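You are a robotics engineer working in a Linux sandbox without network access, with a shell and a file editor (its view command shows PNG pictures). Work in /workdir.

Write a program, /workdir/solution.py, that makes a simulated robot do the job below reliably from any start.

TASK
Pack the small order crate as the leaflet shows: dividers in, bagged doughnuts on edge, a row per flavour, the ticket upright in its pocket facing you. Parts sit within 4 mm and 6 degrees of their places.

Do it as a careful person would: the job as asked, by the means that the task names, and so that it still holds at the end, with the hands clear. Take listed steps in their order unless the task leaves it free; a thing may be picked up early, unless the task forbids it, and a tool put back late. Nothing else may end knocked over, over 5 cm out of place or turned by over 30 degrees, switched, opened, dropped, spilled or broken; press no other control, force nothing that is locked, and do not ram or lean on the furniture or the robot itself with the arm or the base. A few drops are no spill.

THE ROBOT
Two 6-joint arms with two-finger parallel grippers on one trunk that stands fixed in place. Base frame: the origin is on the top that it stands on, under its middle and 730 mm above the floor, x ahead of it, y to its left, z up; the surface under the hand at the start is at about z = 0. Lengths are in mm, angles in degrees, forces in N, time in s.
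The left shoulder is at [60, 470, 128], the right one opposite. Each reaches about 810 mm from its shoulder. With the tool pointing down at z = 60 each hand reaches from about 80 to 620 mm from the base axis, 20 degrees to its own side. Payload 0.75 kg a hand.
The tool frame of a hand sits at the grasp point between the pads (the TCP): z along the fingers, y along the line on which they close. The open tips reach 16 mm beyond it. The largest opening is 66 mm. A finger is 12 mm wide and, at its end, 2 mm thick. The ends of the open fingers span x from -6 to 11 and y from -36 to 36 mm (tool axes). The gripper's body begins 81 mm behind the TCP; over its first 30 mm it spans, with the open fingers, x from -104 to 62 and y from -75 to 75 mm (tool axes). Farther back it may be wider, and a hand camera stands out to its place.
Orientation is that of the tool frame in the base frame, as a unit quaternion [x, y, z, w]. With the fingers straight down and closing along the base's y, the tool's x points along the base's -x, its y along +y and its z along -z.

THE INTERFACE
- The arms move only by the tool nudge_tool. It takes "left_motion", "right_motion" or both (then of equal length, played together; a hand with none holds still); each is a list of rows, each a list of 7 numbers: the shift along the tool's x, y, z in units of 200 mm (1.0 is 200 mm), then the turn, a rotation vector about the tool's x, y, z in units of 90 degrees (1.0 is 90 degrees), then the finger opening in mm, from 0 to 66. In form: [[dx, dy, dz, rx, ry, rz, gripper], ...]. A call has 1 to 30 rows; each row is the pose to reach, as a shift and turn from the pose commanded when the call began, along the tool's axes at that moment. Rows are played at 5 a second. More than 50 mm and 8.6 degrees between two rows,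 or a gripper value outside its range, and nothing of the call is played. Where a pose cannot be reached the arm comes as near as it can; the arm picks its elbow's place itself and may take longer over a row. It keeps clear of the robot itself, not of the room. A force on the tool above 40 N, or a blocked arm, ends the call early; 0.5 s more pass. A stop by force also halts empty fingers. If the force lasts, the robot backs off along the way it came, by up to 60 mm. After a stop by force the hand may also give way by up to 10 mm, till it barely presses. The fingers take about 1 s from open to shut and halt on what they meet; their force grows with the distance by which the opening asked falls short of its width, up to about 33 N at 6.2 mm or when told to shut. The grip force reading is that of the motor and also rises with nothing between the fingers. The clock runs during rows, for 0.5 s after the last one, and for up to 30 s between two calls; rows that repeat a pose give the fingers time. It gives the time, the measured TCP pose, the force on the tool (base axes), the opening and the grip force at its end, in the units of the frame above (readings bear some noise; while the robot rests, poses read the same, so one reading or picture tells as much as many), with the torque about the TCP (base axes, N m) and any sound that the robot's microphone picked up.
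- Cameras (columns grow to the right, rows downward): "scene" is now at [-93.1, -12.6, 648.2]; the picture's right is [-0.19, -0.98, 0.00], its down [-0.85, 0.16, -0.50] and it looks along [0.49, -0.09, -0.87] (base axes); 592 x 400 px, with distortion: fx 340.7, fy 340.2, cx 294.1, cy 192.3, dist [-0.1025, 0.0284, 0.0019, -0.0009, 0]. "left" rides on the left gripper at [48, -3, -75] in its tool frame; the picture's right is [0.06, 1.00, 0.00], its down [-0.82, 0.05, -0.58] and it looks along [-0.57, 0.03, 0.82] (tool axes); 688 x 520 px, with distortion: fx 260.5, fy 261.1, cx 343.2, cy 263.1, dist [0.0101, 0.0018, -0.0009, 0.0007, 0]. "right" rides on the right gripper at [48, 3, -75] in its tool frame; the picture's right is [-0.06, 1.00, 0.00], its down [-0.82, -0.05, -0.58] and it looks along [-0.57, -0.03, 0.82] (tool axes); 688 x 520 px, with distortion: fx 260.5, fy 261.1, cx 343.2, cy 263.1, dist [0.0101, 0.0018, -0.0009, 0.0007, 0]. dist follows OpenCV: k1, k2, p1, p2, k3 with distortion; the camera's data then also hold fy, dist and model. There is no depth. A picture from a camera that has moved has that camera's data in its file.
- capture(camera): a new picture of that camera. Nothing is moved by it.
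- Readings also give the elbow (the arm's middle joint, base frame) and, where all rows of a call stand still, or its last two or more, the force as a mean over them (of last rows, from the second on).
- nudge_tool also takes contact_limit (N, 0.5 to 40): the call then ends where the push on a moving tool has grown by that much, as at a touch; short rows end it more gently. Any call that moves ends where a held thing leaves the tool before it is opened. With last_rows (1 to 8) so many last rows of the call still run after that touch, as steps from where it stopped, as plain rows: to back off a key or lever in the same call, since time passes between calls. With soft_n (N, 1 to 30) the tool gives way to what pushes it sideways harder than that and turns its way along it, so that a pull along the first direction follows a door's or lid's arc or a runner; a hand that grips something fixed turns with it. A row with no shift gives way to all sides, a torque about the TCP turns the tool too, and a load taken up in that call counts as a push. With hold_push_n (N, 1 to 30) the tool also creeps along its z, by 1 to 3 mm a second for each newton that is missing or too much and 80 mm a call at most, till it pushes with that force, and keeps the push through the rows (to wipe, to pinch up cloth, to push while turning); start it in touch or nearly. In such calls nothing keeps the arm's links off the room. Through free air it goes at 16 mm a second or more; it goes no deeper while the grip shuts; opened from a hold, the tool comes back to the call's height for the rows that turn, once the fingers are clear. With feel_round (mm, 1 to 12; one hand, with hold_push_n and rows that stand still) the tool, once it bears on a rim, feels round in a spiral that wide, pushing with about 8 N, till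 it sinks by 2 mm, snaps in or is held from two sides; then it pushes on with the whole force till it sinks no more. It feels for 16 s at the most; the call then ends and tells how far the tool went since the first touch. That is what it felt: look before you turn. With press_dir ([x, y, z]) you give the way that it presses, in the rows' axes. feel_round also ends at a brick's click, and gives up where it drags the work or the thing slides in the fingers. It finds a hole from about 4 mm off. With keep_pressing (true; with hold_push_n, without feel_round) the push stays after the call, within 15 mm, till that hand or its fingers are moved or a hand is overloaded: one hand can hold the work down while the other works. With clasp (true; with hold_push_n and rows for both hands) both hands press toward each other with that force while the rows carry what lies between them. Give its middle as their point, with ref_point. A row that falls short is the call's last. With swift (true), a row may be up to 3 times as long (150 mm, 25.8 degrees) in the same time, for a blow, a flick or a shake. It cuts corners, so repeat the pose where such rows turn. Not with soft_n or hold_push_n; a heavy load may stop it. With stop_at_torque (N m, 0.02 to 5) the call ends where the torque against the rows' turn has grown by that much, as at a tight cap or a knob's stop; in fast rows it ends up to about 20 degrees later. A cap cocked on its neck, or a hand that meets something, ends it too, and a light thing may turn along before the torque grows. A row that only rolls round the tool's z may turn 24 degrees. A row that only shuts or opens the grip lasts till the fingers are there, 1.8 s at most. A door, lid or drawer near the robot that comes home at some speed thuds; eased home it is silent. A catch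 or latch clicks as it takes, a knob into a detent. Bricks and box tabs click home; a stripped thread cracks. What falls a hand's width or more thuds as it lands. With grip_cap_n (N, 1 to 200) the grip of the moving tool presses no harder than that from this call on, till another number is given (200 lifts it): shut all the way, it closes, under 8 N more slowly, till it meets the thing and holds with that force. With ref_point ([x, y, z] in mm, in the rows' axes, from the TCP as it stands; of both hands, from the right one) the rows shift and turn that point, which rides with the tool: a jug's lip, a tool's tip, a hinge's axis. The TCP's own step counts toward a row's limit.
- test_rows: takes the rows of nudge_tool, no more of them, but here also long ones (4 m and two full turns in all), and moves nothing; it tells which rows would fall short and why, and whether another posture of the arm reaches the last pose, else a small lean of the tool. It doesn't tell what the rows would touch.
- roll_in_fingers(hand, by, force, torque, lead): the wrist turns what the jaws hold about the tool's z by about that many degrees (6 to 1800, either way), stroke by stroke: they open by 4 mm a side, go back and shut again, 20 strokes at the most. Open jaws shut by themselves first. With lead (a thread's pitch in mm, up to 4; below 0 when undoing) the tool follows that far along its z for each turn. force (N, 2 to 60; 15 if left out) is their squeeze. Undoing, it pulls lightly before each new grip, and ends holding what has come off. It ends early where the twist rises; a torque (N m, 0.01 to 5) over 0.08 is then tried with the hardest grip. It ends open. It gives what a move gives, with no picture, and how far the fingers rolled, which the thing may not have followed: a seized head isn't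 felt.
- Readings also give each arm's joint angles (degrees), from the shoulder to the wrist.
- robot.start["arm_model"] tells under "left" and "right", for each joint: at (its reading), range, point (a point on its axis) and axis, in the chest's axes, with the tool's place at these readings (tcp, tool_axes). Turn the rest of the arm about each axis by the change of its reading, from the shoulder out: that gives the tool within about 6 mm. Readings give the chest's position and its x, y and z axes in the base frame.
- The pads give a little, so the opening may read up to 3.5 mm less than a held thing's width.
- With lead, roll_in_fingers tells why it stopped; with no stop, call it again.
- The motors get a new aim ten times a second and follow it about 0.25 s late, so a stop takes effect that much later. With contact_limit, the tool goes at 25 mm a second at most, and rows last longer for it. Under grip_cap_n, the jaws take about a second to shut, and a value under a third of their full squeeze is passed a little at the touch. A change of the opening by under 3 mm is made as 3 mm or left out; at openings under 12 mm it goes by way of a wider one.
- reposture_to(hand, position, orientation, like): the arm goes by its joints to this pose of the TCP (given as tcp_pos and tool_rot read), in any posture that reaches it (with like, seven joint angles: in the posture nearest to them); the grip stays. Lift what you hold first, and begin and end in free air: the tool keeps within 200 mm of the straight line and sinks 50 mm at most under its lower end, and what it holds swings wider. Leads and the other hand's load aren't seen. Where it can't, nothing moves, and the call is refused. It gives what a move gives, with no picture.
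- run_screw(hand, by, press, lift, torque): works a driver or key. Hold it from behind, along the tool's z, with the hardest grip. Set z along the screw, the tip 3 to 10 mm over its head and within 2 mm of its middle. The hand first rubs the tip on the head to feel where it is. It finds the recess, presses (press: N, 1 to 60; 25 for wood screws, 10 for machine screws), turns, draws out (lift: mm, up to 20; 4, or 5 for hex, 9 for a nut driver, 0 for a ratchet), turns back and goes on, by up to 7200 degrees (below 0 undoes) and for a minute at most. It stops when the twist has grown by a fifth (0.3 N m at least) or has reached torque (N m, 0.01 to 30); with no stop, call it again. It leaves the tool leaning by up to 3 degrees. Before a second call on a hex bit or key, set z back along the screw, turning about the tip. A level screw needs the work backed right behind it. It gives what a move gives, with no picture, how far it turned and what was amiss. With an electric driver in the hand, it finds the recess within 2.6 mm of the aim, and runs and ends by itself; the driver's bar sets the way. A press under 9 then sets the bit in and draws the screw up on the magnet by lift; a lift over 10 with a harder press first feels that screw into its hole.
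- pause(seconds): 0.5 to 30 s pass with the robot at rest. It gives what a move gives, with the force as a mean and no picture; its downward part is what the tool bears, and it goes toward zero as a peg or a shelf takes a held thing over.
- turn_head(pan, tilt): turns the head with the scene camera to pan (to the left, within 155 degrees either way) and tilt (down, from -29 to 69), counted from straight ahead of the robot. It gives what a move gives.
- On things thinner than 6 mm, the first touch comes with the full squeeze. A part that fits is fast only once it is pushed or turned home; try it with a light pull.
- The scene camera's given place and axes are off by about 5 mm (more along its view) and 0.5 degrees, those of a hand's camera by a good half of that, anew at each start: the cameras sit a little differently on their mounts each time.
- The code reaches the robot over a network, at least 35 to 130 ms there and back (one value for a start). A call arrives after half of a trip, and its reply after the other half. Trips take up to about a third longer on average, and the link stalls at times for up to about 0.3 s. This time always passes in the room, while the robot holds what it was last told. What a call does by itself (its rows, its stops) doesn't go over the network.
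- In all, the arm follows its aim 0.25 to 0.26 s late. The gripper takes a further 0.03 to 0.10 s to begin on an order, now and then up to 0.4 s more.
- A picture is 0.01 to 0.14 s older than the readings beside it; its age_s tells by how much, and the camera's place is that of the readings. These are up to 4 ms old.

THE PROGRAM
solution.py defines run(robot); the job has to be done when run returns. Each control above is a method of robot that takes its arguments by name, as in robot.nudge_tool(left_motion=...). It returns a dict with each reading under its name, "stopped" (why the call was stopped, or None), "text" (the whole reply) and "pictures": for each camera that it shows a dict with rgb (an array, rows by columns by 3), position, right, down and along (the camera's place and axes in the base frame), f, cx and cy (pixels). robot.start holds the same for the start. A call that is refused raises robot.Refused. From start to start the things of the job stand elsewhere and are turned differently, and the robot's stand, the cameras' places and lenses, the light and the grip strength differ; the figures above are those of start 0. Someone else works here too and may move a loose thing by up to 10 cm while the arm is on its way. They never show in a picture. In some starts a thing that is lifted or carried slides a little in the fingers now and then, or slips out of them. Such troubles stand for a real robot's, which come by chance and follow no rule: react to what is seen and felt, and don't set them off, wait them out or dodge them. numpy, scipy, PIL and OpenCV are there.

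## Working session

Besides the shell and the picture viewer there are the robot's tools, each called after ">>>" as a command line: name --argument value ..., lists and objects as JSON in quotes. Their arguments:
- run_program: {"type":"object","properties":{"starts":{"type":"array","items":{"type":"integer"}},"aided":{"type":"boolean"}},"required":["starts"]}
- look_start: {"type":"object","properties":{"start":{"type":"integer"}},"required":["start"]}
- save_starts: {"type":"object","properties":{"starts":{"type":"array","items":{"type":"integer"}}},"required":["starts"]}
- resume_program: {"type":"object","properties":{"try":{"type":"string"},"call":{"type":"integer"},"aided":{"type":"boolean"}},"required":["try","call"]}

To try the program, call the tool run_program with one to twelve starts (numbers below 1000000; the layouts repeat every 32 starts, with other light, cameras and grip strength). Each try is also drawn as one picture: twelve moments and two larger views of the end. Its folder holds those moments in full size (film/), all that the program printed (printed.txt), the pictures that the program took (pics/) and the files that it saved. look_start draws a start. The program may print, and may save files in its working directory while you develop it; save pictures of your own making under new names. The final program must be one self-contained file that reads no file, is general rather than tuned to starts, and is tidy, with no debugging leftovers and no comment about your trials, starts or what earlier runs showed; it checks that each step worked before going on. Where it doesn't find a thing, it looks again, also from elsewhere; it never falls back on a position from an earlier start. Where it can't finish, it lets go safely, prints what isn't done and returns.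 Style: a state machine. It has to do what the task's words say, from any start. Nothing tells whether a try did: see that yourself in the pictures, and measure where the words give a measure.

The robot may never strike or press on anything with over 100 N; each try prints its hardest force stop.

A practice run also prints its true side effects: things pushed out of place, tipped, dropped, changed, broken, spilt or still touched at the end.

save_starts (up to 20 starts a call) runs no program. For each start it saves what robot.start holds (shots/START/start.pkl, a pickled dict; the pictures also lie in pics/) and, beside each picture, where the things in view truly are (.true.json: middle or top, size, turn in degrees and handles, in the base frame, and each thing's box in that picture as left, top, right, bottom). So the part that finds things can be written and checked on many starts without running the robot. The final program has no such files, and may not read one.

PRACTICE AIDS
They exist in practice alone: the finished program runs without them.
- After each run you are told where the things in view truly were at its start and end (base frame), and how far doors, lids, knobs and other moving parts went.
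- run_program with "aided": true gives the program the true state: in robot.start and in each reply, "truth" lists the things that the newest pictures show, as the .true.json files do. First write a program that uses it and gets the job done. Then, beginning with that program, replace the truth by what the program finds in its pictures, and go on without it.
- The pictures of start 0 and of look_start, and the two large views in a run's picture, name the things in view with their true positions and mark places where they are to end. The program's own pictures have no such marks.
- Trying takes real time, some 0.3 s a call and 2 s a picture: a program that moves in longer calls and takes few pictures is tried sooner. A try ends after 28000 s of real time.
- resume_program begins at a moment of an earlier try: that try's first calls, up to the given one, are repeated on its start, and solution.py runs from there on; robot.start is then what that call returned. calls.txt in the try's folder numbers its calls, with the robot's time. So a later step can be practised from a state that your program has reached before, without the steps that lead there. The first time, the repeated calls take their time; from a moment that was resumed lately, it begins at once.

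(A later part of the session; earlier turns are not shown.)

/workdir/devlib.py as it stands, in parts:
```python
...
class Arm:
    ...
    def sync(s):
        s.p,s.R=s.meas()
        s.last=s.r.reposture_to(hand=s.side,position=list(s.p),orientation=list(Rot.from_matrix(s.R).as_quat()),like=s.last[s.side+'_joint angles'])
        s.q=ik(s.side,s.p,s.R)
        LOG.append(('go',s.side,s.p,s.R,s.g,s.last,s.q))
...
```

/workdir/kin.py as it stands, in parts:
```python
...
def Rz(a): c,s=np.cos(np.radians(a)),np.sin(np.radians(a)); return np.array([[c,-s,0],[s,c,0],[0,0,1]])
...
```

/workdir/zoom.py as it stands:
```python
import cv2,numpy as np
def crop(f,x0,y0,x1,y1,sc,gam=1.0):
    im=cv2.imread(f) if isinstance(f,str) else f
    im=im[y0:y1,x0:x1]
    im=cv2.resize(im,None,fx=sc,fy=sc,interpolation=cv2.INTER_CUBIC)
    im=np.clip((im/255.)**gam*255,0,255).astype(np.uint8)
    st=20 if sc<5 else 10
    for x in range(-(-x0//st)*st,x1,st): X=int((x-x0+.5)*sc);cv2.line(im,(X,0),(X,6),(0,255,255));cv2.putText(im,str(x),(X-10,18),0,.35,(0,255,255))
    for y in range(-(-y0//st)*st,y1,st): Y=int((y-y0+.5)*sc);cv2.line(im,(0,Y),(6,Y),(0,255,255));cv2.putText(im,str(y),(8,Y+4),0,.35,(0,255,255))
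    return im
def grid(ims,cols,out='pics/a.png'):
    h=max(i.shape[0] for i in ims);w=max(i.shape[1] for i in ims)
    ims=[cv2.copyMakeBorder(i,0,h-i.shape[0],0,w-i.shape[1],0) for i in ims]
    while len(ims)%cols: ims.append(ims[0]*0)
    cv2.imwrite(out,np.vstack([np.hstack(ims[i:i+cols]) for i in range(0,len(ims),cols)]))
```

View /workdir/pics/a.png

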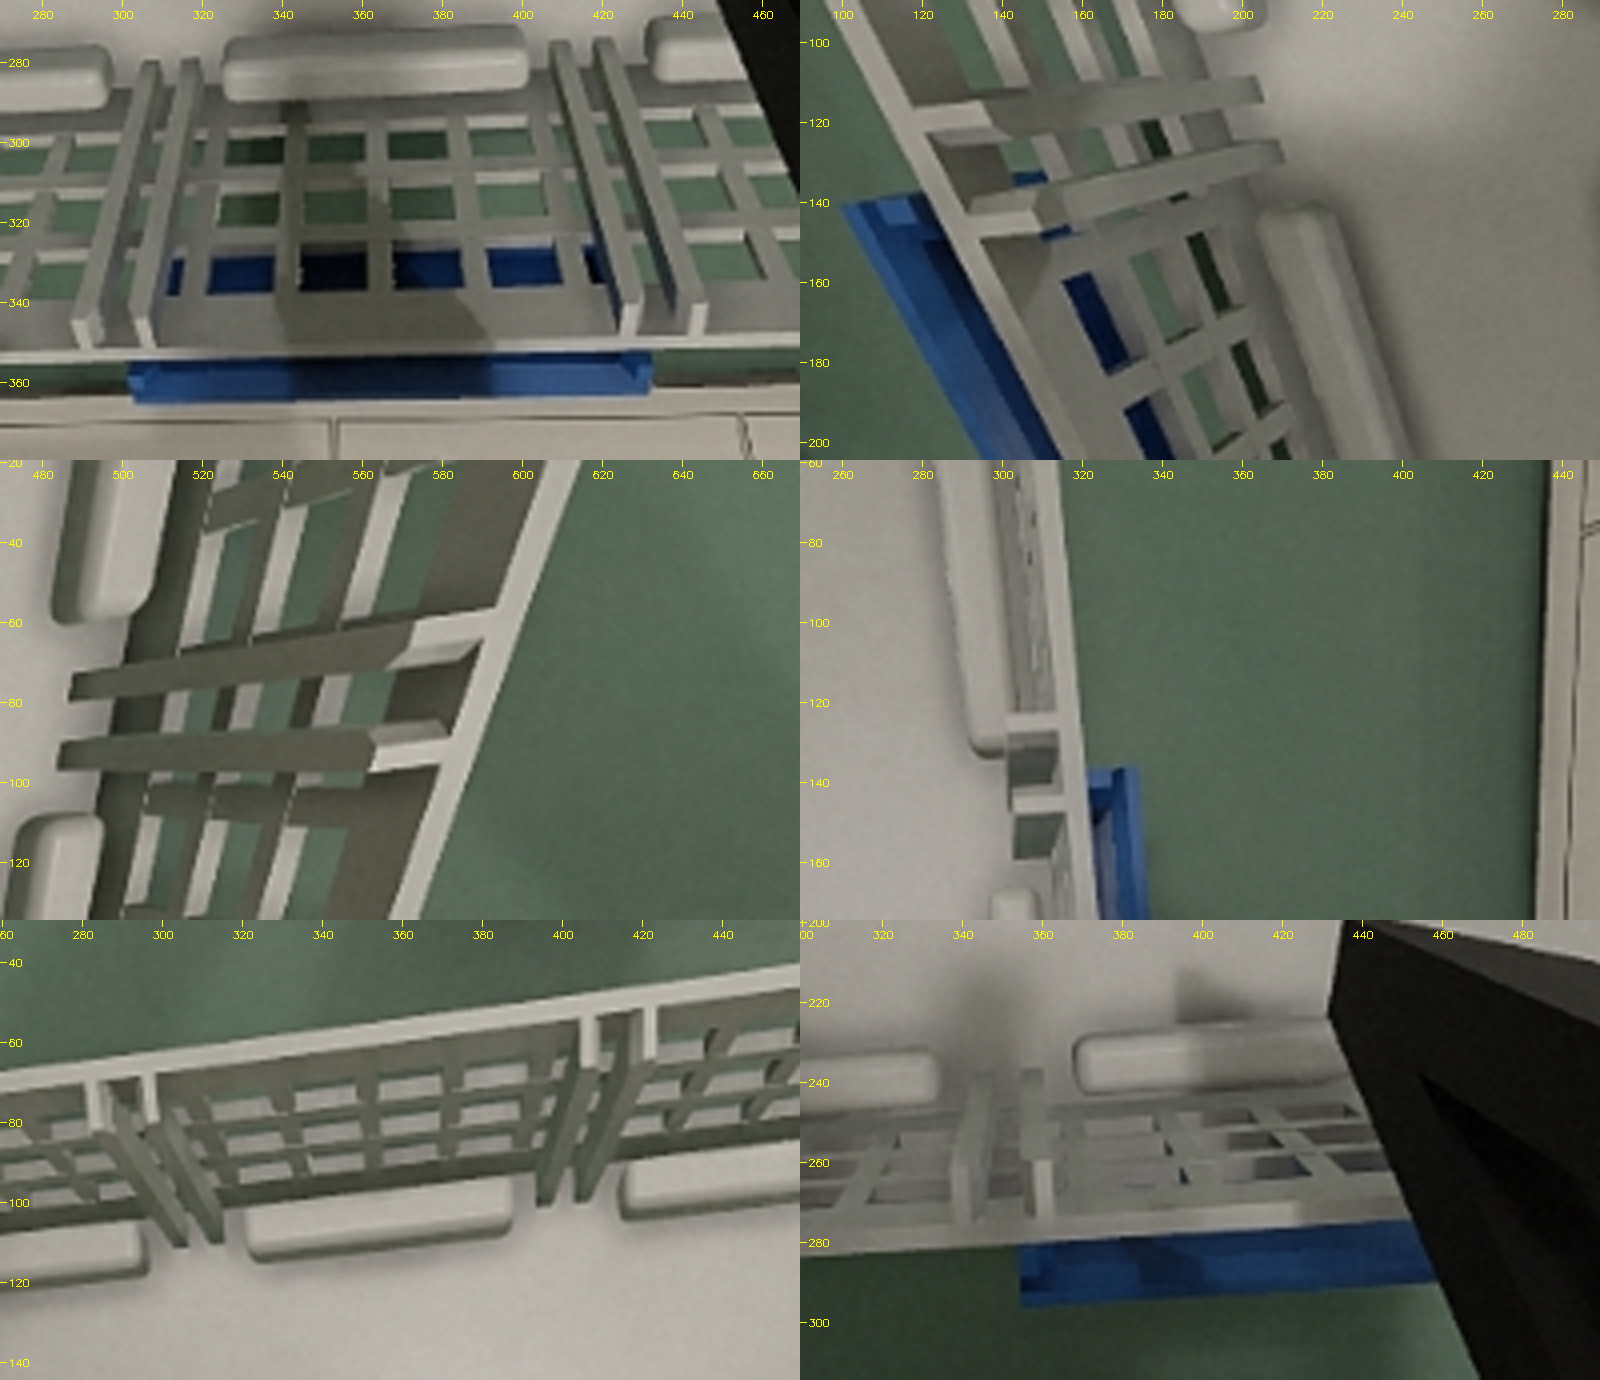

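```bash
cd /workdir; cat > geo.py <<'E'
import json,cv2,numpy as np
from scipy.spatial.transform import Rotation as Rot
from kin import Rx,Ry,Rz
def T(R=np.eye(3),p=(0,0,0)):
    M=np.eye(4);M[:3,:3]=R;M[:3,3]=p;return M
def tf(M,P): return np.asarray(P,float)@M[:3,:3].T+M[:3,3]
inv=np.linalg.inv
def ex(v): return T(Rot.from_rotvec(v[3:],degrees=True).as_matrix(),v[:3])
def lg(M): return np.r_[M[:3,3],Rot.from_matrix(M[:3,:3]).as_rotvec(degrees=True)]
class Cam:
    def __init__(s,d):
        if isinstance(d,str):
            f=d;d=json.load(open(f.replace('.png','.json')));d['rgb']=cv2.imread(f)[...,::-1].copy()
        s.d=d;s.rgb=d['rgb'];R=Rot.from_matrix(np.array([d['right'],d['down'],d['along']]).T).as_matrix();s.T=T(R,d['position'])
    def px(s,P):
        z=np.maximum(P[...,2],1);x=P[...,0]/z;y=P[...,1]/z;k1,k2,p1,p2,k3=s.d['dist'];r=np.minimum(x*x+y*y,4);f=1+r*(k1+r*(k2+r*k3))
        return np.stack([s.d['f']*(x*f+2*p1*x*y+p2*(r+2*x*x))+s.d['cx'],s.d['fy']*(y*f+p1*(r+2*y*y)+2*p2*x*y)+s.d['cy']],-1)
    def ray(s,uv):
        K=np.array([[s.d['f'],0,s.d['cx']],[0,s.d['fy'],s.d['cy']],[0,0,1]])
        n=cv2.undistortPoints(np.asarray(uv,float).reshape(-1,1,2),K,np.array(s.d['dist'],float)).reshape(-1,2)
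        return np.c_[n,np.ones(len(n))]
def samp(im,uv): 
    sh=uv.shape[:-1];u=uv.reshape(-1,1,2).astype(np.float32)
    out=np.concatenate([cv2.remap(im,u[i:i+30000,:,0].copy(),u[i:i+30000,:,1].copy(),cv2.INTER_LINEAR,borderMode=cv2.BORDER_REPLICATE) for i in range(0,len(u),30000)])
    return out.reshape(*sh,*im.shape[2:])
def draw(cam,M,segs,sc=2,col=(0,0,255),im=None):
    if im is None: im=cv2.resize(cam.rgb[...,::-1],None,fx=sc,fy=sc,interpolation=cv2.INTER_CUBIC)
    for a,b in segs:
        P=tf(M,np.linspace(a,b,12));ok=P[:,2]>20
        uv=(cam.px(P)+.5)*sc-.5
        if ok.sum()>1: cv2.polylines(im,[np.round(uv[ok]*16).astype(np.int32)],False,col,1,cv2.LINE_AA,4)
    return im
E
cat > cfit.py <<'E'
from geo import *
from zoom import *
from scipy.optimize import least_squares
import pickle
np.set_printoptions(precision=2,suppress=True,linewidth=200)
def rim(a,b,t,H=73):
    S=[]
    for A,B in((a,b),(a-t,b-t)):
        c=[(-A,-B,H),(A,-B,H),(A,B,H),(-A,B,H)];S+=[(c[i],c[(i+1)%4]) for i in range(4)]
    return np.array(S,float)
def pts(S,step=6):
    P=[];D=[]
    for a,b in S:
        n=max(1,int(np.linalg.norm(b-a)/step));k=(np.arange(n)+.5)/n
        P.append(a+k[:,None]*(b-a));D.append(np.tile((b-a)/np.linalg.norm(b-a),(n,1)))
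    return np.vstack(P),np.vstack(D)
def prep(c):
    g=np.log(cv2.GaussianBlur(c.rgb.astype(np.float32),(0,0),.7)+15);c.g=g
    c.bad=cv2.dilate(cv2.morphologyEx((c.rgb.max(2)<42).astype(np.uint8),cv2.MORPH_OPEN,np.ones((7,7))),np.ones((9,9))).astype(np.float32)
def meas(c,M,P,D,pol,rng):
    X=tf(M,P);uv=c.px(X);d=c.px(tf(M,P+D))-uv;d/=np.linalg.norm(d,axis=1)[:,None]+1e-9;n=np.c_[-d[:,1],d[:,0]]
    h,w=c.rgb.shape[:2];ok=(X[:,2]>20)&(uv[:,0]>3)&(uv[:,0]<w-4)&(uv[:,1]>3)&(uv[:,1]<h-4)&(samp(c.bad,uv)==0)
    s=np.arange(-rng-1,rng+1.1,.5);Q=uv[:,None]+s[None,:,None]*n[:,None]
    v=samp(c.g,Q).mean(2);g=(v[:,2:]-v[:,:-2]);g=np.where(pol[:,None]==0,abs(g),g*pol[:,None]);g=g*(samp(c.bad,Q)[:,1:-1]==0)
    k=np.clip((np.minimum(g,.25)+.05*g-.03*abs(s[1:-1])/rng).argmax(1),1,g.shape[1]-2);i=np.arange(len(k));a,b,e=g[i,k-1],g[i,k],g[i,k+1]
    off=s[1:-1][k]+.5*np.clip(.5*(a-e)/np.minimum(a-2*b+e,-1e-6),-1,1)
    return uv+off[:,None]*n,n,ok&(b>.025),off,ok
def track(c,M,P,D,pol,rs=(14,10,7,5,3,2,2)):
    for r in rs:
        q,n,ok,off,vis=meas(c,M,P,D,pol,r)
        if ok.sum()<12: return M,0
        X=tf(M,P[ok]);u=c.px(X);J=np.stack([((c.px(tf(ex(e*.01),X))-u)*n[ok]).sum(1)/.01 for e in np.eye(6)],1);y=off[ok];x=np.zeros(6)
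        for _ in range(4):
            w=1/(1+((y-J@x)/(r*.25))**2);x=np.linalg.solve(J.T@(J*w[:,None])+np.eye(6)*.1,J.T@(w*y))
        M=ex(x)@M
    q,n,ok,off,vis=meas(c,M,P,D,pol,2)
    return M,(ok*np.exp(-(off/.7)**2)).sum()
if __name__=='__main__':
    fs=[f'runs/004_start2/pics/{i:03d}_right.png' for i in(20,23,25,27,30,32)]+[f'runs/005_start2/pics/{i:03d}_right.png' for i in(9,11,13,16,18,20,23,25,27,30,32)]
    W=T(Rz(-90),(332,-70,0));S=rim(125,97,3);P,D=pts(S);pol=np.where((abs(P[:,0])>124)|(abs(P[:,1])>96),1,-1)*-1
    rg=np.random.default_rng(0);out=[];ims=[]
    for f in fs:
        c=Cam(f);prep(c);M0=inv(c.T)@W
        M,s=max((track(c,ex(rg.normal(size=6)*[4,4,4,2.5,2.5,2.5])@M0,P,D,pol) for _ in range(25)),key=lambda t:t[1])
        print(f[-22:],round(s),lg(W@inv(M)@inv(c.T))[3:],(W@inv(M))[:3,3]-c.T[:3,3]);out.append((f,M));ims.append(draw(c,M,S,.6))
    pickle.dump(out,open('poses0.pkl','wb'));grid(ims,5)
E
python3 cfit.py
```

```text
rt2/pics/020_right.png 160 [-1.41 -0.53 -1.56] [ 7.06 -2.56  6.66]
rt2/pics/023_right.png 65 [-0.6   0.84 -1.98] [ 9.58 -2.18  7.63]
rt2/pics/025_right.png 67 [-1.14  0.39 -1.82] [ 8.28 -1.68  6.67]
rt2/pics/027_right.png 33 [ 0.28 -0.17 -1.25] [-3.28 -7.16  4.76]
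rt2/pics/030_right.png 99 [-0.37  0.69 -2.11] [ 6.73 -0.98  7.27]
rt2/pics/032_right.png 85 [-0.61  0.72 -2.02] [ 2.99 -1.98  5.77]
rt2/pics/009_right.png 90 [-1.06  0.49 -1.88] [ 8.01 -4.02  5.17]
rt2/pics/011_right.png 74 [-2.57  1.71 -1.74] [ 8.58 -5.83 -9.69]
rt2/pics/013_right.png 73 [-2.71  2.19 -1.37] [ 8.56  0.22 -7.16]
rt2/pics/016_right.png 162 [-0.12  1.86 -1.82] [ 6.56 -3.17  2.29]
rt2/pics/018_right.png 62 [-1.94  3.91 -1.57] [12.86 13.4   0.23]
rt2/pics/020_right.png 138 [-0.49  2.55 -1.1 ] [10.84 -2.61  4.07]
rt2/pics/023_right.png 66 [-0.63  0.68 -1.34] [ 3.42 -0.85  4.34]
rt2/pics/025_right.png 109 [-0.45  0.21 -2.21] [7.27 0.16 6.61]
rt2/pics/027_right.png 158 [-0.95 -0.88 -2.13] [ 2.71 -0.48  4.65]
rt2/pics/030_right.png 197 [ 0.61  0.37 -2.51] [ 5.88 -0.63  5.41]
rt2/pics/032_right.png 86 [ 0.35  1.41 -1.96] [2.09 1.03 6.06]
```

View /workdir/pics/a.png

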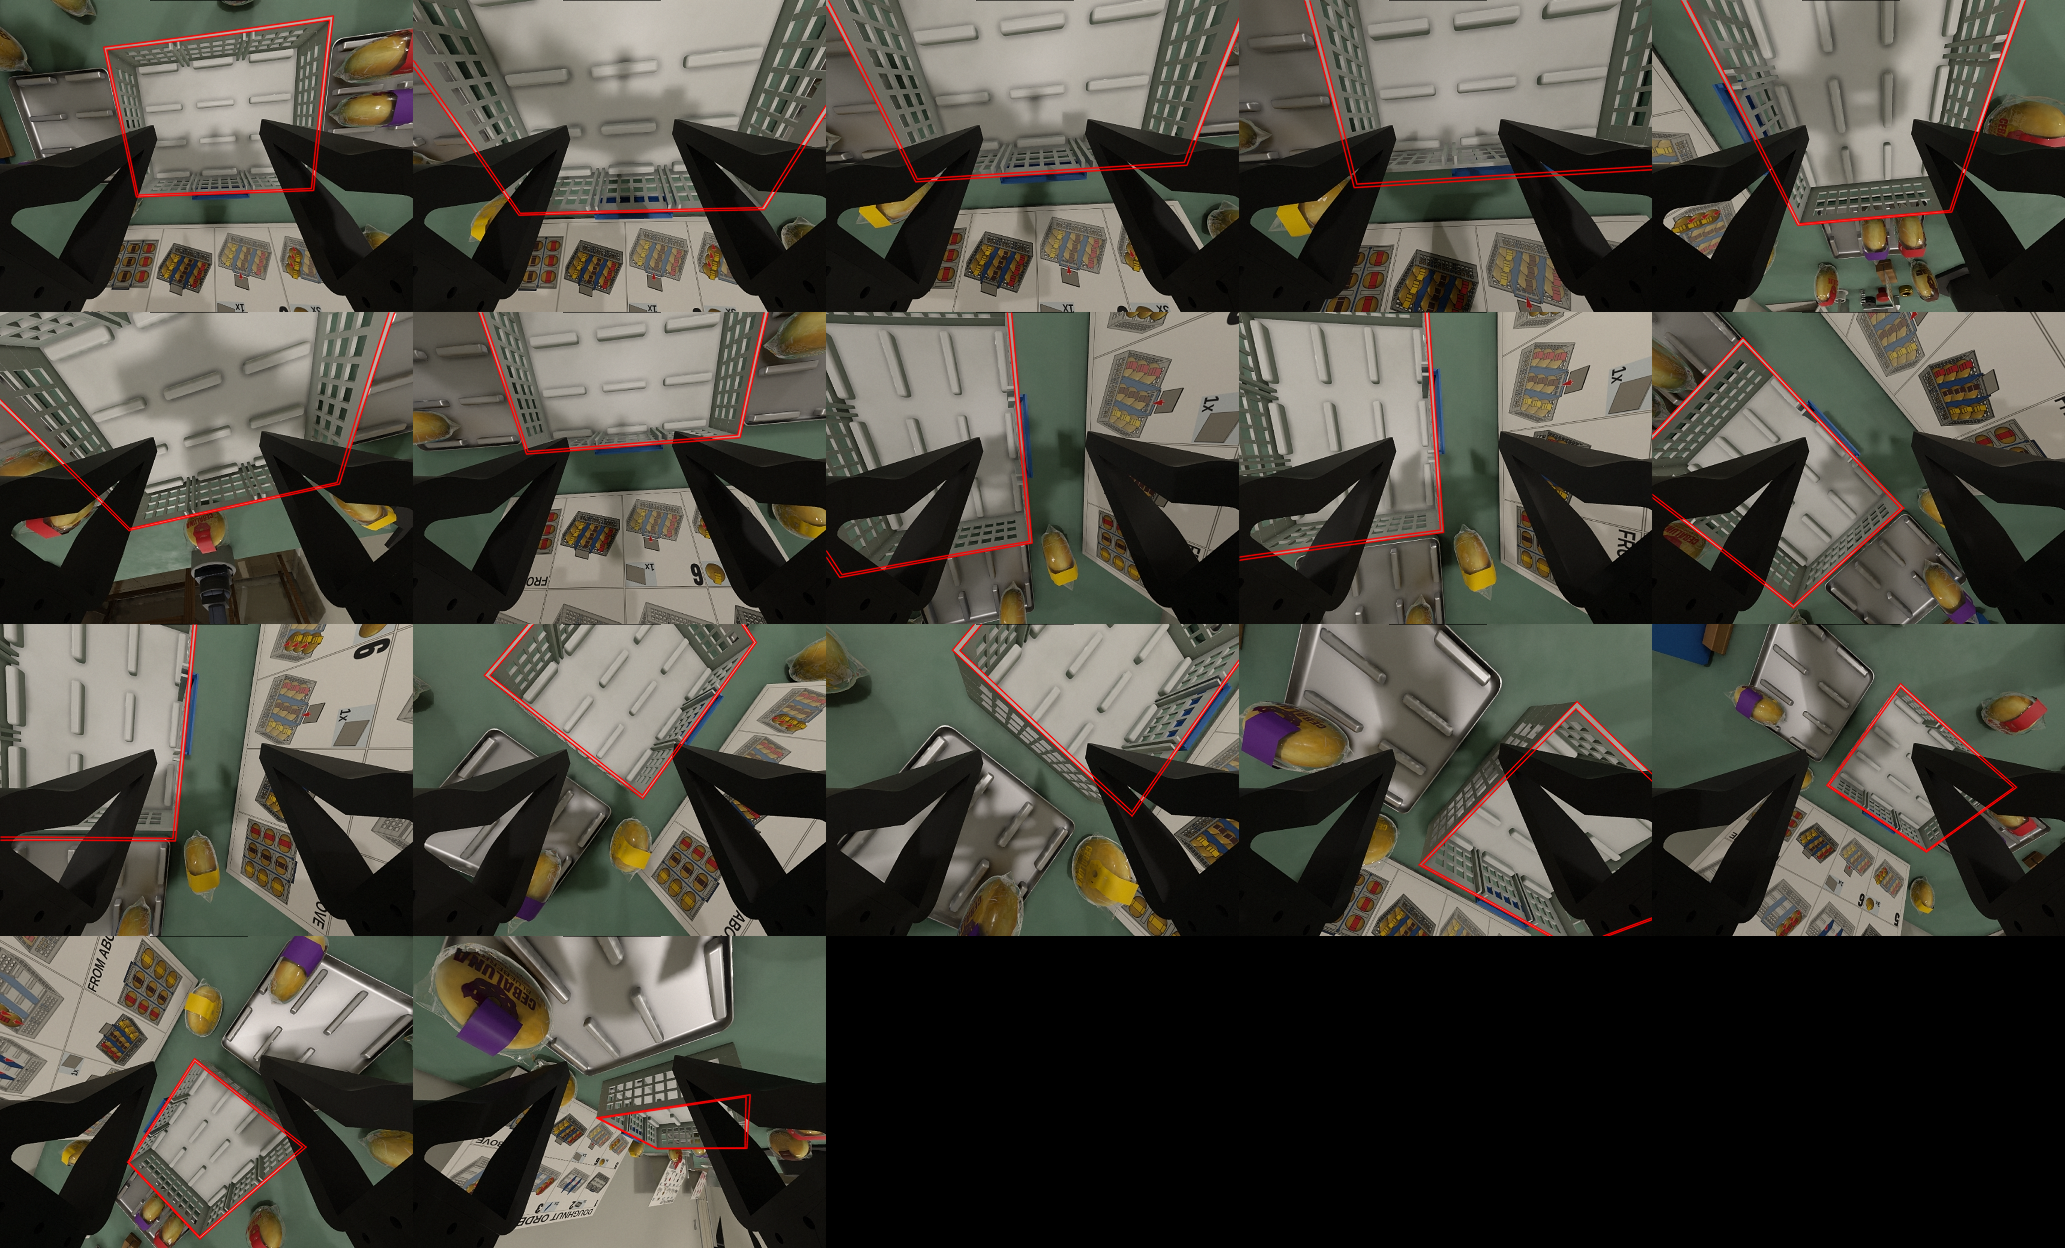

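```bash
cd /workdir; cat > cfit2.py <<'E'
from cfit import *
O=pickle.load(open('poses0.pkl','rb'));C=[]
for f,M in O: c=Cam(f);prep(c);C.append(c)
for b in (96,97,97.5,98,99,100):
  print(b,end=': ')
  for t in (2.5,3,3.5):
    P,D=pts(rim(125,b,t));pol=np.where((abs(P[:,0])>124)|(abs(P[:,1])>b-1),-1,1)
    print([round(track(C[i],O[i][1],P,D,pol,(4,3,2,2,2))[1]) for i in (0,9,11,14,15)],end=' ')
  print()
E
python3 cfit2.py
```

```text
96: [112, 95, 92, 121, 150] [162, 147, 139, 157, 194] [163, 169, 128, 166, 207] 
97: [115, 96, 91, 118, 151] [161, 161, 138, 157, 196] [163, 186, 135, 167, 217] 
97.5: [109, 101, 91, 116, 146] [146, 147, 135, 150, 188] [148, 173, 133, 160, 205] 
98: [101, 99, 93, 114, 139] [137, 146, 135, 141, 175] [138, 175, 136, 152, 192] 
99: [93, 91, 93, 101, 129] [131, 146, 130, 147, 156] [128, 171, 134, 162, 176] 
100: [90, 94, 82, 104, 117] [133, 144, 122, 145, 141] [131, 168, 118, 166, 161] 
```

```bash
cd /workdir; cat > cfit3.py <<'E'
from cfit import *
O=pickle.load(open('poses0.pkl','rb'));C=[];Ms=[]
P,D=pts(rim(125,96.5,3.2));pol=np.where((abs(P[:,0])>124)|(abs(P[:,1])>95.5),-1,1)
for f,M in O: c=Cam(f);prep(c);C.append(c);Ms.append(track(c,M,P,D,pol,(4,3,2,2,2))[0])
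pickle.dump([(f,M) for (f,_),M in zip(O,Ms)],open('poses1.pkl','wb'))
def rect(i,o,eu,ev,u0,u1,v0,v1,sc=5,C=C,Ms=Ms):
    u=np.arange(u0,u1,1/sc);v=np.arange(v1,v0,-1/sc);U,V=np.meshgrid(u,v)
    im=samp(C[i].rgb[...,::-1].copy(),C[i].px(tf(Ms[i],np.array(o)+U[...,None]*eu+V[...,None]*ev)))
    for x in range(-(-u0//10)*10,u1,10): X=int((x-u0)*sc);cv2.line(im,(X,0),(X,8),(0,255,255));cv2.putText(im,str(x),(X-10,20),0,.35,(0,255,255))
    for y in range(-(-v0//10)*10,v1,10): Y=int((v1-y)*sc);cv2.line(im,(0,Y),(8,Y),(0,255,255));cv2.putText(im,str(y),(10,Y+4),0,.35,(0,255,255))
    return im
X,Y,Z=np.eye(3)
if __name__=='__main__':
  grid([rect(1,(0,93.5,0),X,Z,-130,130,-5,80,4),rect(5,(0,-93.5,0),X,Z,-130,130,-5,80,4),rect(4,(-122,0,0),Y,Z,-130,130,-5,80,4),rect(9,(122,0,0),Y,Z,-130,130,-5,80,4),rect(16,(125,0,0),Y,Z,-130,130,-5,80,4),rect(0,(0,0,73),X,Y,-130,130,-105,-20,4)],2)
E
python3 cfit3.py
```

```text
(no output)
```

View /workdir/pics/a.png

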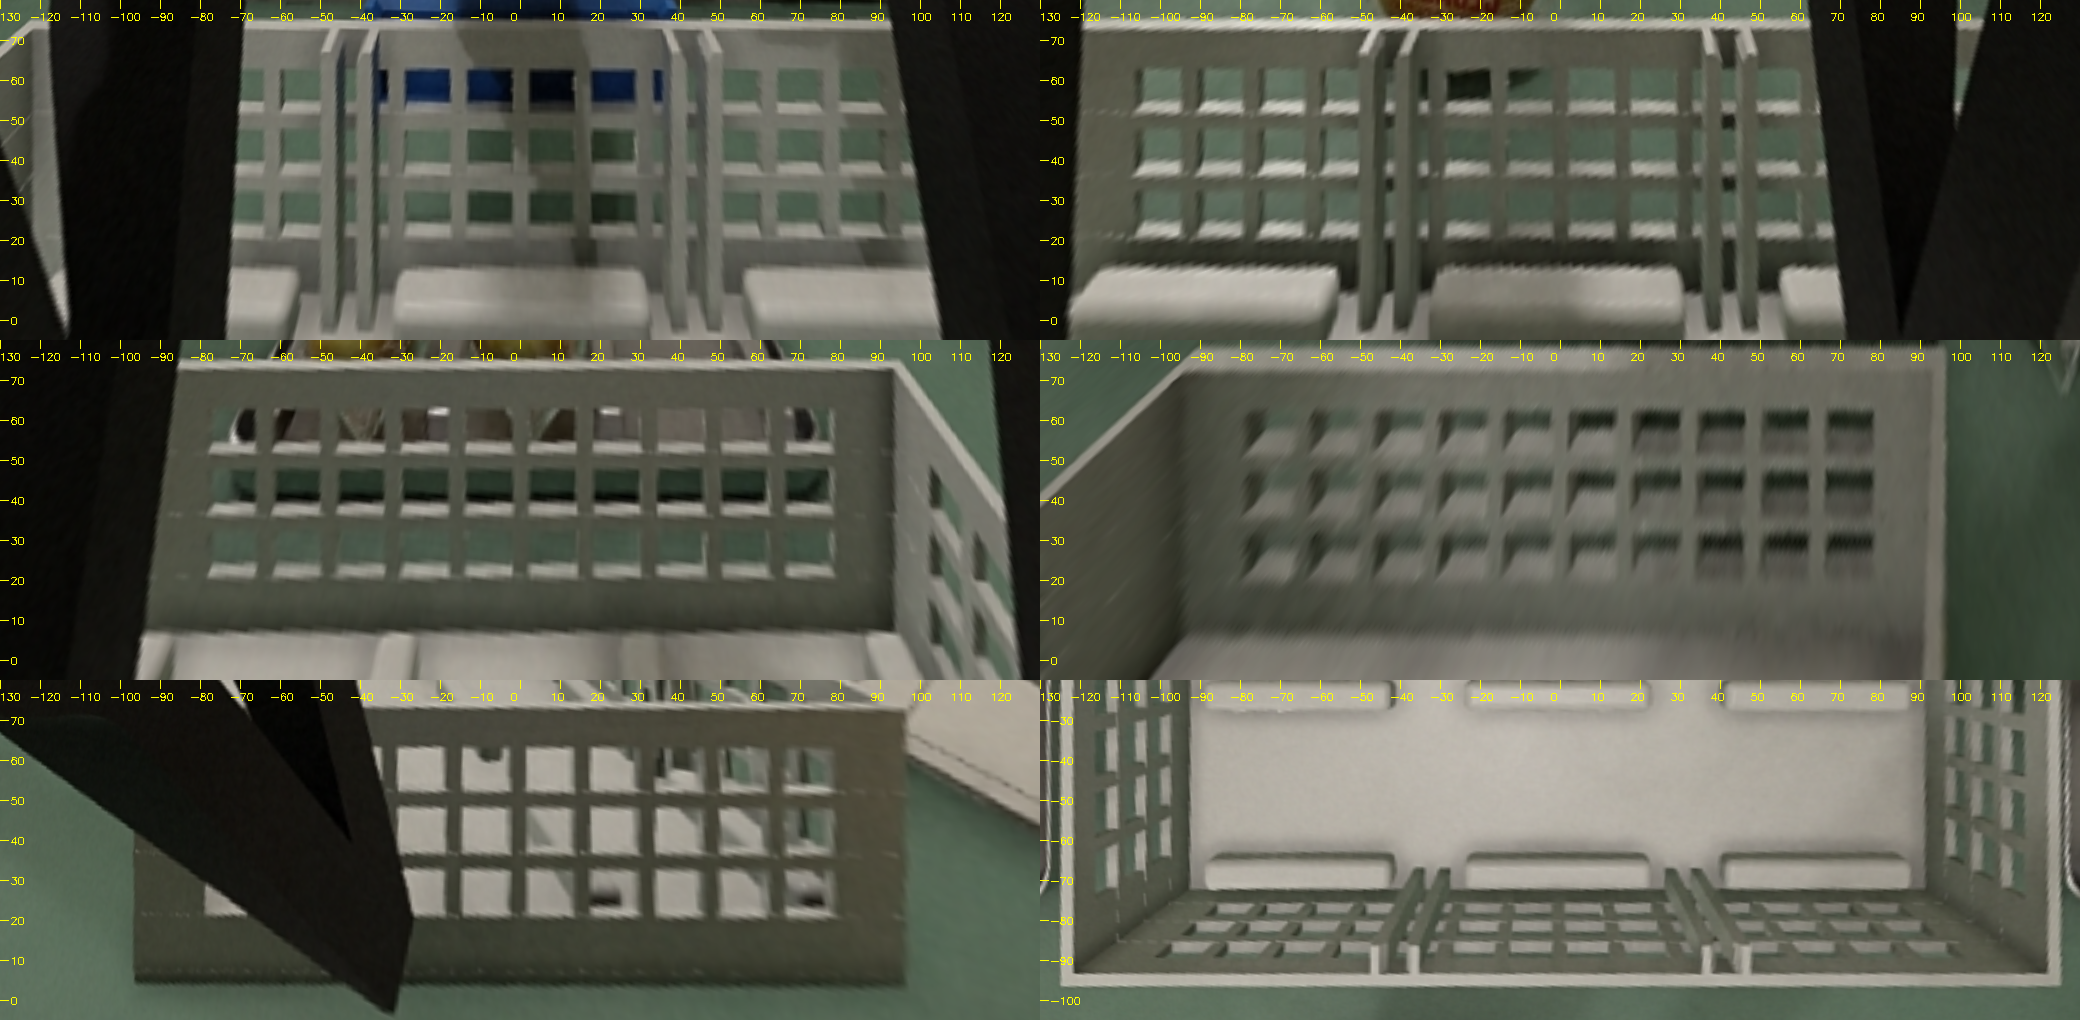

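```bash
cd /workdir; cat > cfit4.py <<'E'
from cfit import *
PAR=dict(b=96.5,t=3.,H=69.,fl=3.,z0=17.,zp=15.3,zh=11.7,pl=15.4,wl=11.5,ps=16.,ws=12.,sx=41.5,so=5.6,st=3.6,sg=2.4,sd=8.,sc=5.)
def model(p):
    a=125.;b,t,H=p['b'],p['t'],p['H'];E=[]
    Z=np.array([0,0,1.])
    def add(A,B,side,pol,need=None,n=1,kind=0):
        # side: direction from edge into the face that is brighter if pol=1
        A,B=np.array(A,float),np.array(B,float)
        for k in (np.arange(n)+.5)/n: E.append((A+k*(B-A),(B-A)/np.linalg.norm(B-A),np.array(side,float),pol,np.array(need if need is not None else [[0,0,1]]*2,float),kind))
    for ax in (0,1):
        for s in(-1,1):
            N=np.eye(3)[ax]*s;U=np.eye(3)[1-ax];d=(a,b)[ax];L=(b,a)[ax]
            add(N*d-U*L+Z*H,N*d+U*L+Z*H,-N,1,n=40)
            add(N*(d-t)-U*(L-t)+Z*H,N*(d-t)+U*(L-t)+Z*H,N,1,n=40)
            add(N*d-U*L,N*d+U*L,Z,0,[N,N],n=30,kind=1)
            if ax==0: add(N*(d-t)-U*(L-t)+Z*p['fl'],N*(d-t)+U*(L-t)+Z*p['fl'],-N,1,[-N,-N],n=20,kind=2)
            n,pi,w=((10,p['ps'],p['ws']),(14,p['pl'],p['wl']))[ax]
            for F,o in((N,N*d),(-N,N*(d-t))):
                for i in range(n):
                    u=(i-(n-1)/2)*pi
                    if ax==1 and abs(abs(u)-41.5)<14: continue
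                    for r in range(3):
                        z=p['z0']+r*p['zp'];c=o+U*u
                        add(c-U*w/2+Z*z,c+U*w/2+Z*z,-F,1,[F,F],kind=3)
                        add(c-U*w/2+Z*(z+p['zh']),c+U*w/2+Z*(z+p['zh']),Z,0,[F,F],kind=4)
                        for e in(-1,1): add(c+e*U*w/2+Z*(z+p['zh']*.5),c+e*U*w/2+Z*(z+p['zh']),e*U,0,[F,e*U],kind=5)
    for s in(-1,1):
        for x in(-p['sx'],p['sx']):
            for e in(-1,1):
                y0,y1=s*(b-t),s*(b-t-p['sd'])
                add((x+e*p['so'],y0,H),(x+e*p['so'],y1,H),(-e,0,0),1,n=2,kind=6)
                add((x+e*p['st'],y0,H),(x+e*p['st'],y1,H),(e,0,0),1,n=2,kind=7)
                add((x+e*p['so'],y1,H),(x+e*p['st'],y1,H),(0,s,0),1,kind=8)
                add((x+e*p['so'],y1,10),(x+e*p['so'],y1,60),(-e,0,0),0,[[0,-s,0],[-e,0,0]],n=6,kind=9)
                add((x+e*p['sg'],y1,10),(x+e*p['sg'],y1,60),(e,0,0),0,[[0,-s,0],[e,0,0]],n=6,kind=10)
    return [np.array(x) for x in zip(*E)]
def visible(c,M,m,p):
    P,D,S,pol,need,kind=m;e=inv(M)[:3,3];V=e-P;V1=V/np.linalg.norm(V,axis=1)[:,None]
    ok=(np.einsum('nij,nj->ni',need,V1)>[.2,.02]).all(1)
    k=(p['H']-P[:,2])/V[:,2];Q=P+k[:,None]*V
    inside=(abs(P[:,0])<124)&(abs(P[:,1])<p['b']-1)&(k>0)
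    ok&=~inside|((abs(Q[:,0])<122)&(abs(Q[:,1])<p['b']-3))
    X=tf(M,P);uv=c.px(X);d=c.px(tf(M,P+D))-uv;sd=c.px(tf(M,P+S))-uv
    return ok,pol*np.sign(-d[:,1]*sd[:,0]+d[:,0]*sd[:,1])
if __name__=='__main__':
    O=pickle.load(open('poses1.pkl','rb'));C=[];Ms=[]
    sh=T(p=(0,0,4));rg=np.random.default_rng(0);p=dict(PAR);m=model(p)
    for f,M in O:
        c=Cam(f);prep(c);C.append(c);M=M@sh;best=[]
        M1=ex([0,0,0,0,0,0])@inv(T(rm:=Rot.from_rotvec([-.8,.6,-1.9],degrees=True).as_matrix()@c.T[:3,:3],c.T[:3,3]+[7,-2,2]))@T(Rz(-90),(332,-70,0))
        for k in range(12):
            Mi=M if k==0 else ex(rg.normal(size=6)*[2,2,2,.6,.6,.6])@M1
            ok,pol=visible(c,Mi,m,p);best.append(track(c,Mi,m[0][ok],m[1][ok],pol[ok],(5,4,3,3,2,2)))
        M,s=max(best,key=lambda t:t[1]);Ms.append(M)
    keys=list(p)
    for it in range(4):
        m=model(p);obs=[]
        for c,M in zip(C,Ms):
            ok,pol=visible(c,M,m,p);q,n,g,off,vis=meas(c,M,m[0],m[1],pol,2);ok&=g;obs.append((ok,q[ok],n[ok]))
        def res(P,Ms): return [((c.px(tf(M,P[ok]))-q)*n).sum(1) for c,M,(ok,q,n) in zip(C,Ms,obs)]
        r0=res(m[0],Ms);N=[len(r) for r in r0];r=np.concatenate(r0);J=np.zeros((len(r),len(keys)+6*len(C)));o=np.r_[0,np.cumsum(N)]
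        for j,k in enumerate(keys): J[:,j]=(np.concatenate(res(model({**p,k:p[k]+.01})[0],Ms))-r)/.01
        for j in range(6):
            r1=res(m[0],[ex(np.eye(6)[j]*.01)@M for M in Ms])
            for i in range(len(C)): J[o[i]:o[i+1],len(keys)+6*i+j]=(r1[i]-r0[i])/.01
        x=np.zeros(J.shape[1])
        for _ in range(8): w=1/(1+((r+J@x)/.4)**2);x=-np.linalg.solve(J.T@(J*w[:,None])+np.eye(len(x))*.01,J.T@(w*r))
        for j,k in enumerate(keys): p[k]+=x[j]
        Ms=[ex(x[len(keys)+6*i:][:6])@M for i,M in enumerate(Ms)]
    print({k:round(float(v),2) for k,v in p.items()})
    K=np.concatenate([m[5][ok] for ok,_,_ in obs]);rr=r+J@x
    for k in range(11): print(k,(K==k).sum(),np.median(abs(rr[K==k])).round(2),end=' | ')
    print();W=T(Rz(-90),(332,-70,0))
    for c,M,n in zip(C,Ms,N): print(n,lg(W@inv(M)@inv(c.T))[3:],(W@inv(M))[:3,3]-c.T[:3,3])
    pickle.dump([(f,M) for (f,_),M in zip(O,Ms)],open('poses2.pkl','wb'))
E
python3 cfit4.py
```

```text
{'b': 96.55, 't': 3.3, 'H': 68.96, 'fl': 3.31, 'z0': 17.02, 'zp': 15.38, 'zh': 11.39, 'pl': 15.54, 'wl': 11.66, 'ps': 16.05, 'ws': 12.07, 'sx': 41.46, 'so': 6.15, 'st': 3.8, 'sg': 2.33, 'sd': 7.04, 'sc': 5.0}
0 2329 0.13 | 1 77 0.09 | 2 331 0.14 | 3 875 0.21 | 4 805 0.37 | 5 745 0.27 | 6 146 0.19 | 7 149 0.2 | 8 67 0.42 | 9 175 0.6 | 10 163 0.13 | 
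582 [-1.38  0.18 -1.56] [10.24 -2.67  1.82]
282 [-0.68  0.75 -2.04] [ 8.92 -1.78  3.36]
287 [-1.01  0.31 -1.81] [ 7.58 -2.25  2.46]
207 [-1.25  0.37 -1.68] [ 8.39 -1.39  1.82]
341 [-0.31  0.67 -2.12] [ 6.63 -0.41  2.43]
344 [-0.5   0.99 -2.13] [ 4.65 -2.44  1.41]
310 [-1.11  0.49 -1.85] [ 7.51 -3.78  0.89]
233 [-0.39  1.57 -1.57] [ 6.61 -4.37 -0.77]
233 [-0.55  1.83 -1.15] [ 6.17 -2.15 -1.76]
470 [ 0.    1.62 -1.81] [ 5.3  -3.8  -1.75]
136 [-0.3   3.36 -1.46] [10.49 -2.82 -1.35]
370 [-0.6   1.75 -1.17] [ 7.59 -2.05 -0.54]
331 [-0.36  1.97 -0.89] [ 8.34 -1.84  1.11]
395 [-0.38  0.35 -2.14] [8.12 0.3  1.99]
380 [-0.63  0.02 -2.06] [ 7.43 -1.72  0.06]
621 [ 0.85  0.37 -2.56] [ 5.72 -1.17 -0.39]
340 [ 0.8   1.59 -1.27] [6.26 1.17 0.02]
```

```bash
cd /workdir
cat > tri.py <<'E'
from cfit import *
O=pickle.load(open('poses2.pkl','rb'));C=[Cam(f) for f,_ in O];Ms=[M for _,M in O]
def tri(obs,C=C,Ms=Ms):
    f=lambda P:np.concatenate([C[i].px(tf(Ms[i],P))-uv for i,uv in obs])
    r=least_squares(f,[0,50,40]);return r.x,r.fun
def rect(i,o,eu,ev,u0,u1,v0,v1,sc=5):
    u=np.arange(u0,u1,1/sc);v=np.arange(v1,v0,-1/sc);U,V=np.meshgrid(u,v)
    im=samp(C[i].rgb[...,::-1].copy(),C[i].px(tf(Ms[i],np.array(o)+U[...,None]*eu+V[...,None]*ev)))
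    im=(255*(im/255.)**.7).astype(np.uint8)
    for x in range(-(-u0//5)*5,u1,5): X=int((x-u0)*sc);cv2.line(im,(X,0),(X,8),(0,255,255));(x%10 or cv2.putText(im,str(x),(X-10,20),0,.35,(0,255,255)))
    for y in range(-(-v0//5)*5,v1,5): Y=int((v1-y)*sc);cv2.line(im,(0,Y),(8,Y),(0,255,255));cv2.putText(im,str(y),(10,Y+4),0,.35,(0,255,255))
    return im
X,Y,Z=np.eye(3)
if __name__=='__main__':
    print(tri([(1,(301.5,365.3)),(4,(100,140.5)),(3,(354.5,296))]))
    ims=[rect(i,(0,0,73),X,Y,-55,55,82,112,8) for i in(1,2,3,4,7,8,9,10)]
    c=Cam('shots/5/pics/000_scene.png')
    ims+=[rect(6,(0,0,10),X,Y,-125,125,-10,100,3.5),rect(0,(0,0,10),X,Y,-125,125,-100,10,3.5)]
    grid(ims,2)
E
python3 tri.py
```

```text
(array([ 40.24, 102.79,  72.22]), array([ 1.23,  0.29, -0.34, -0.47, -0.08, -0.68]))
```

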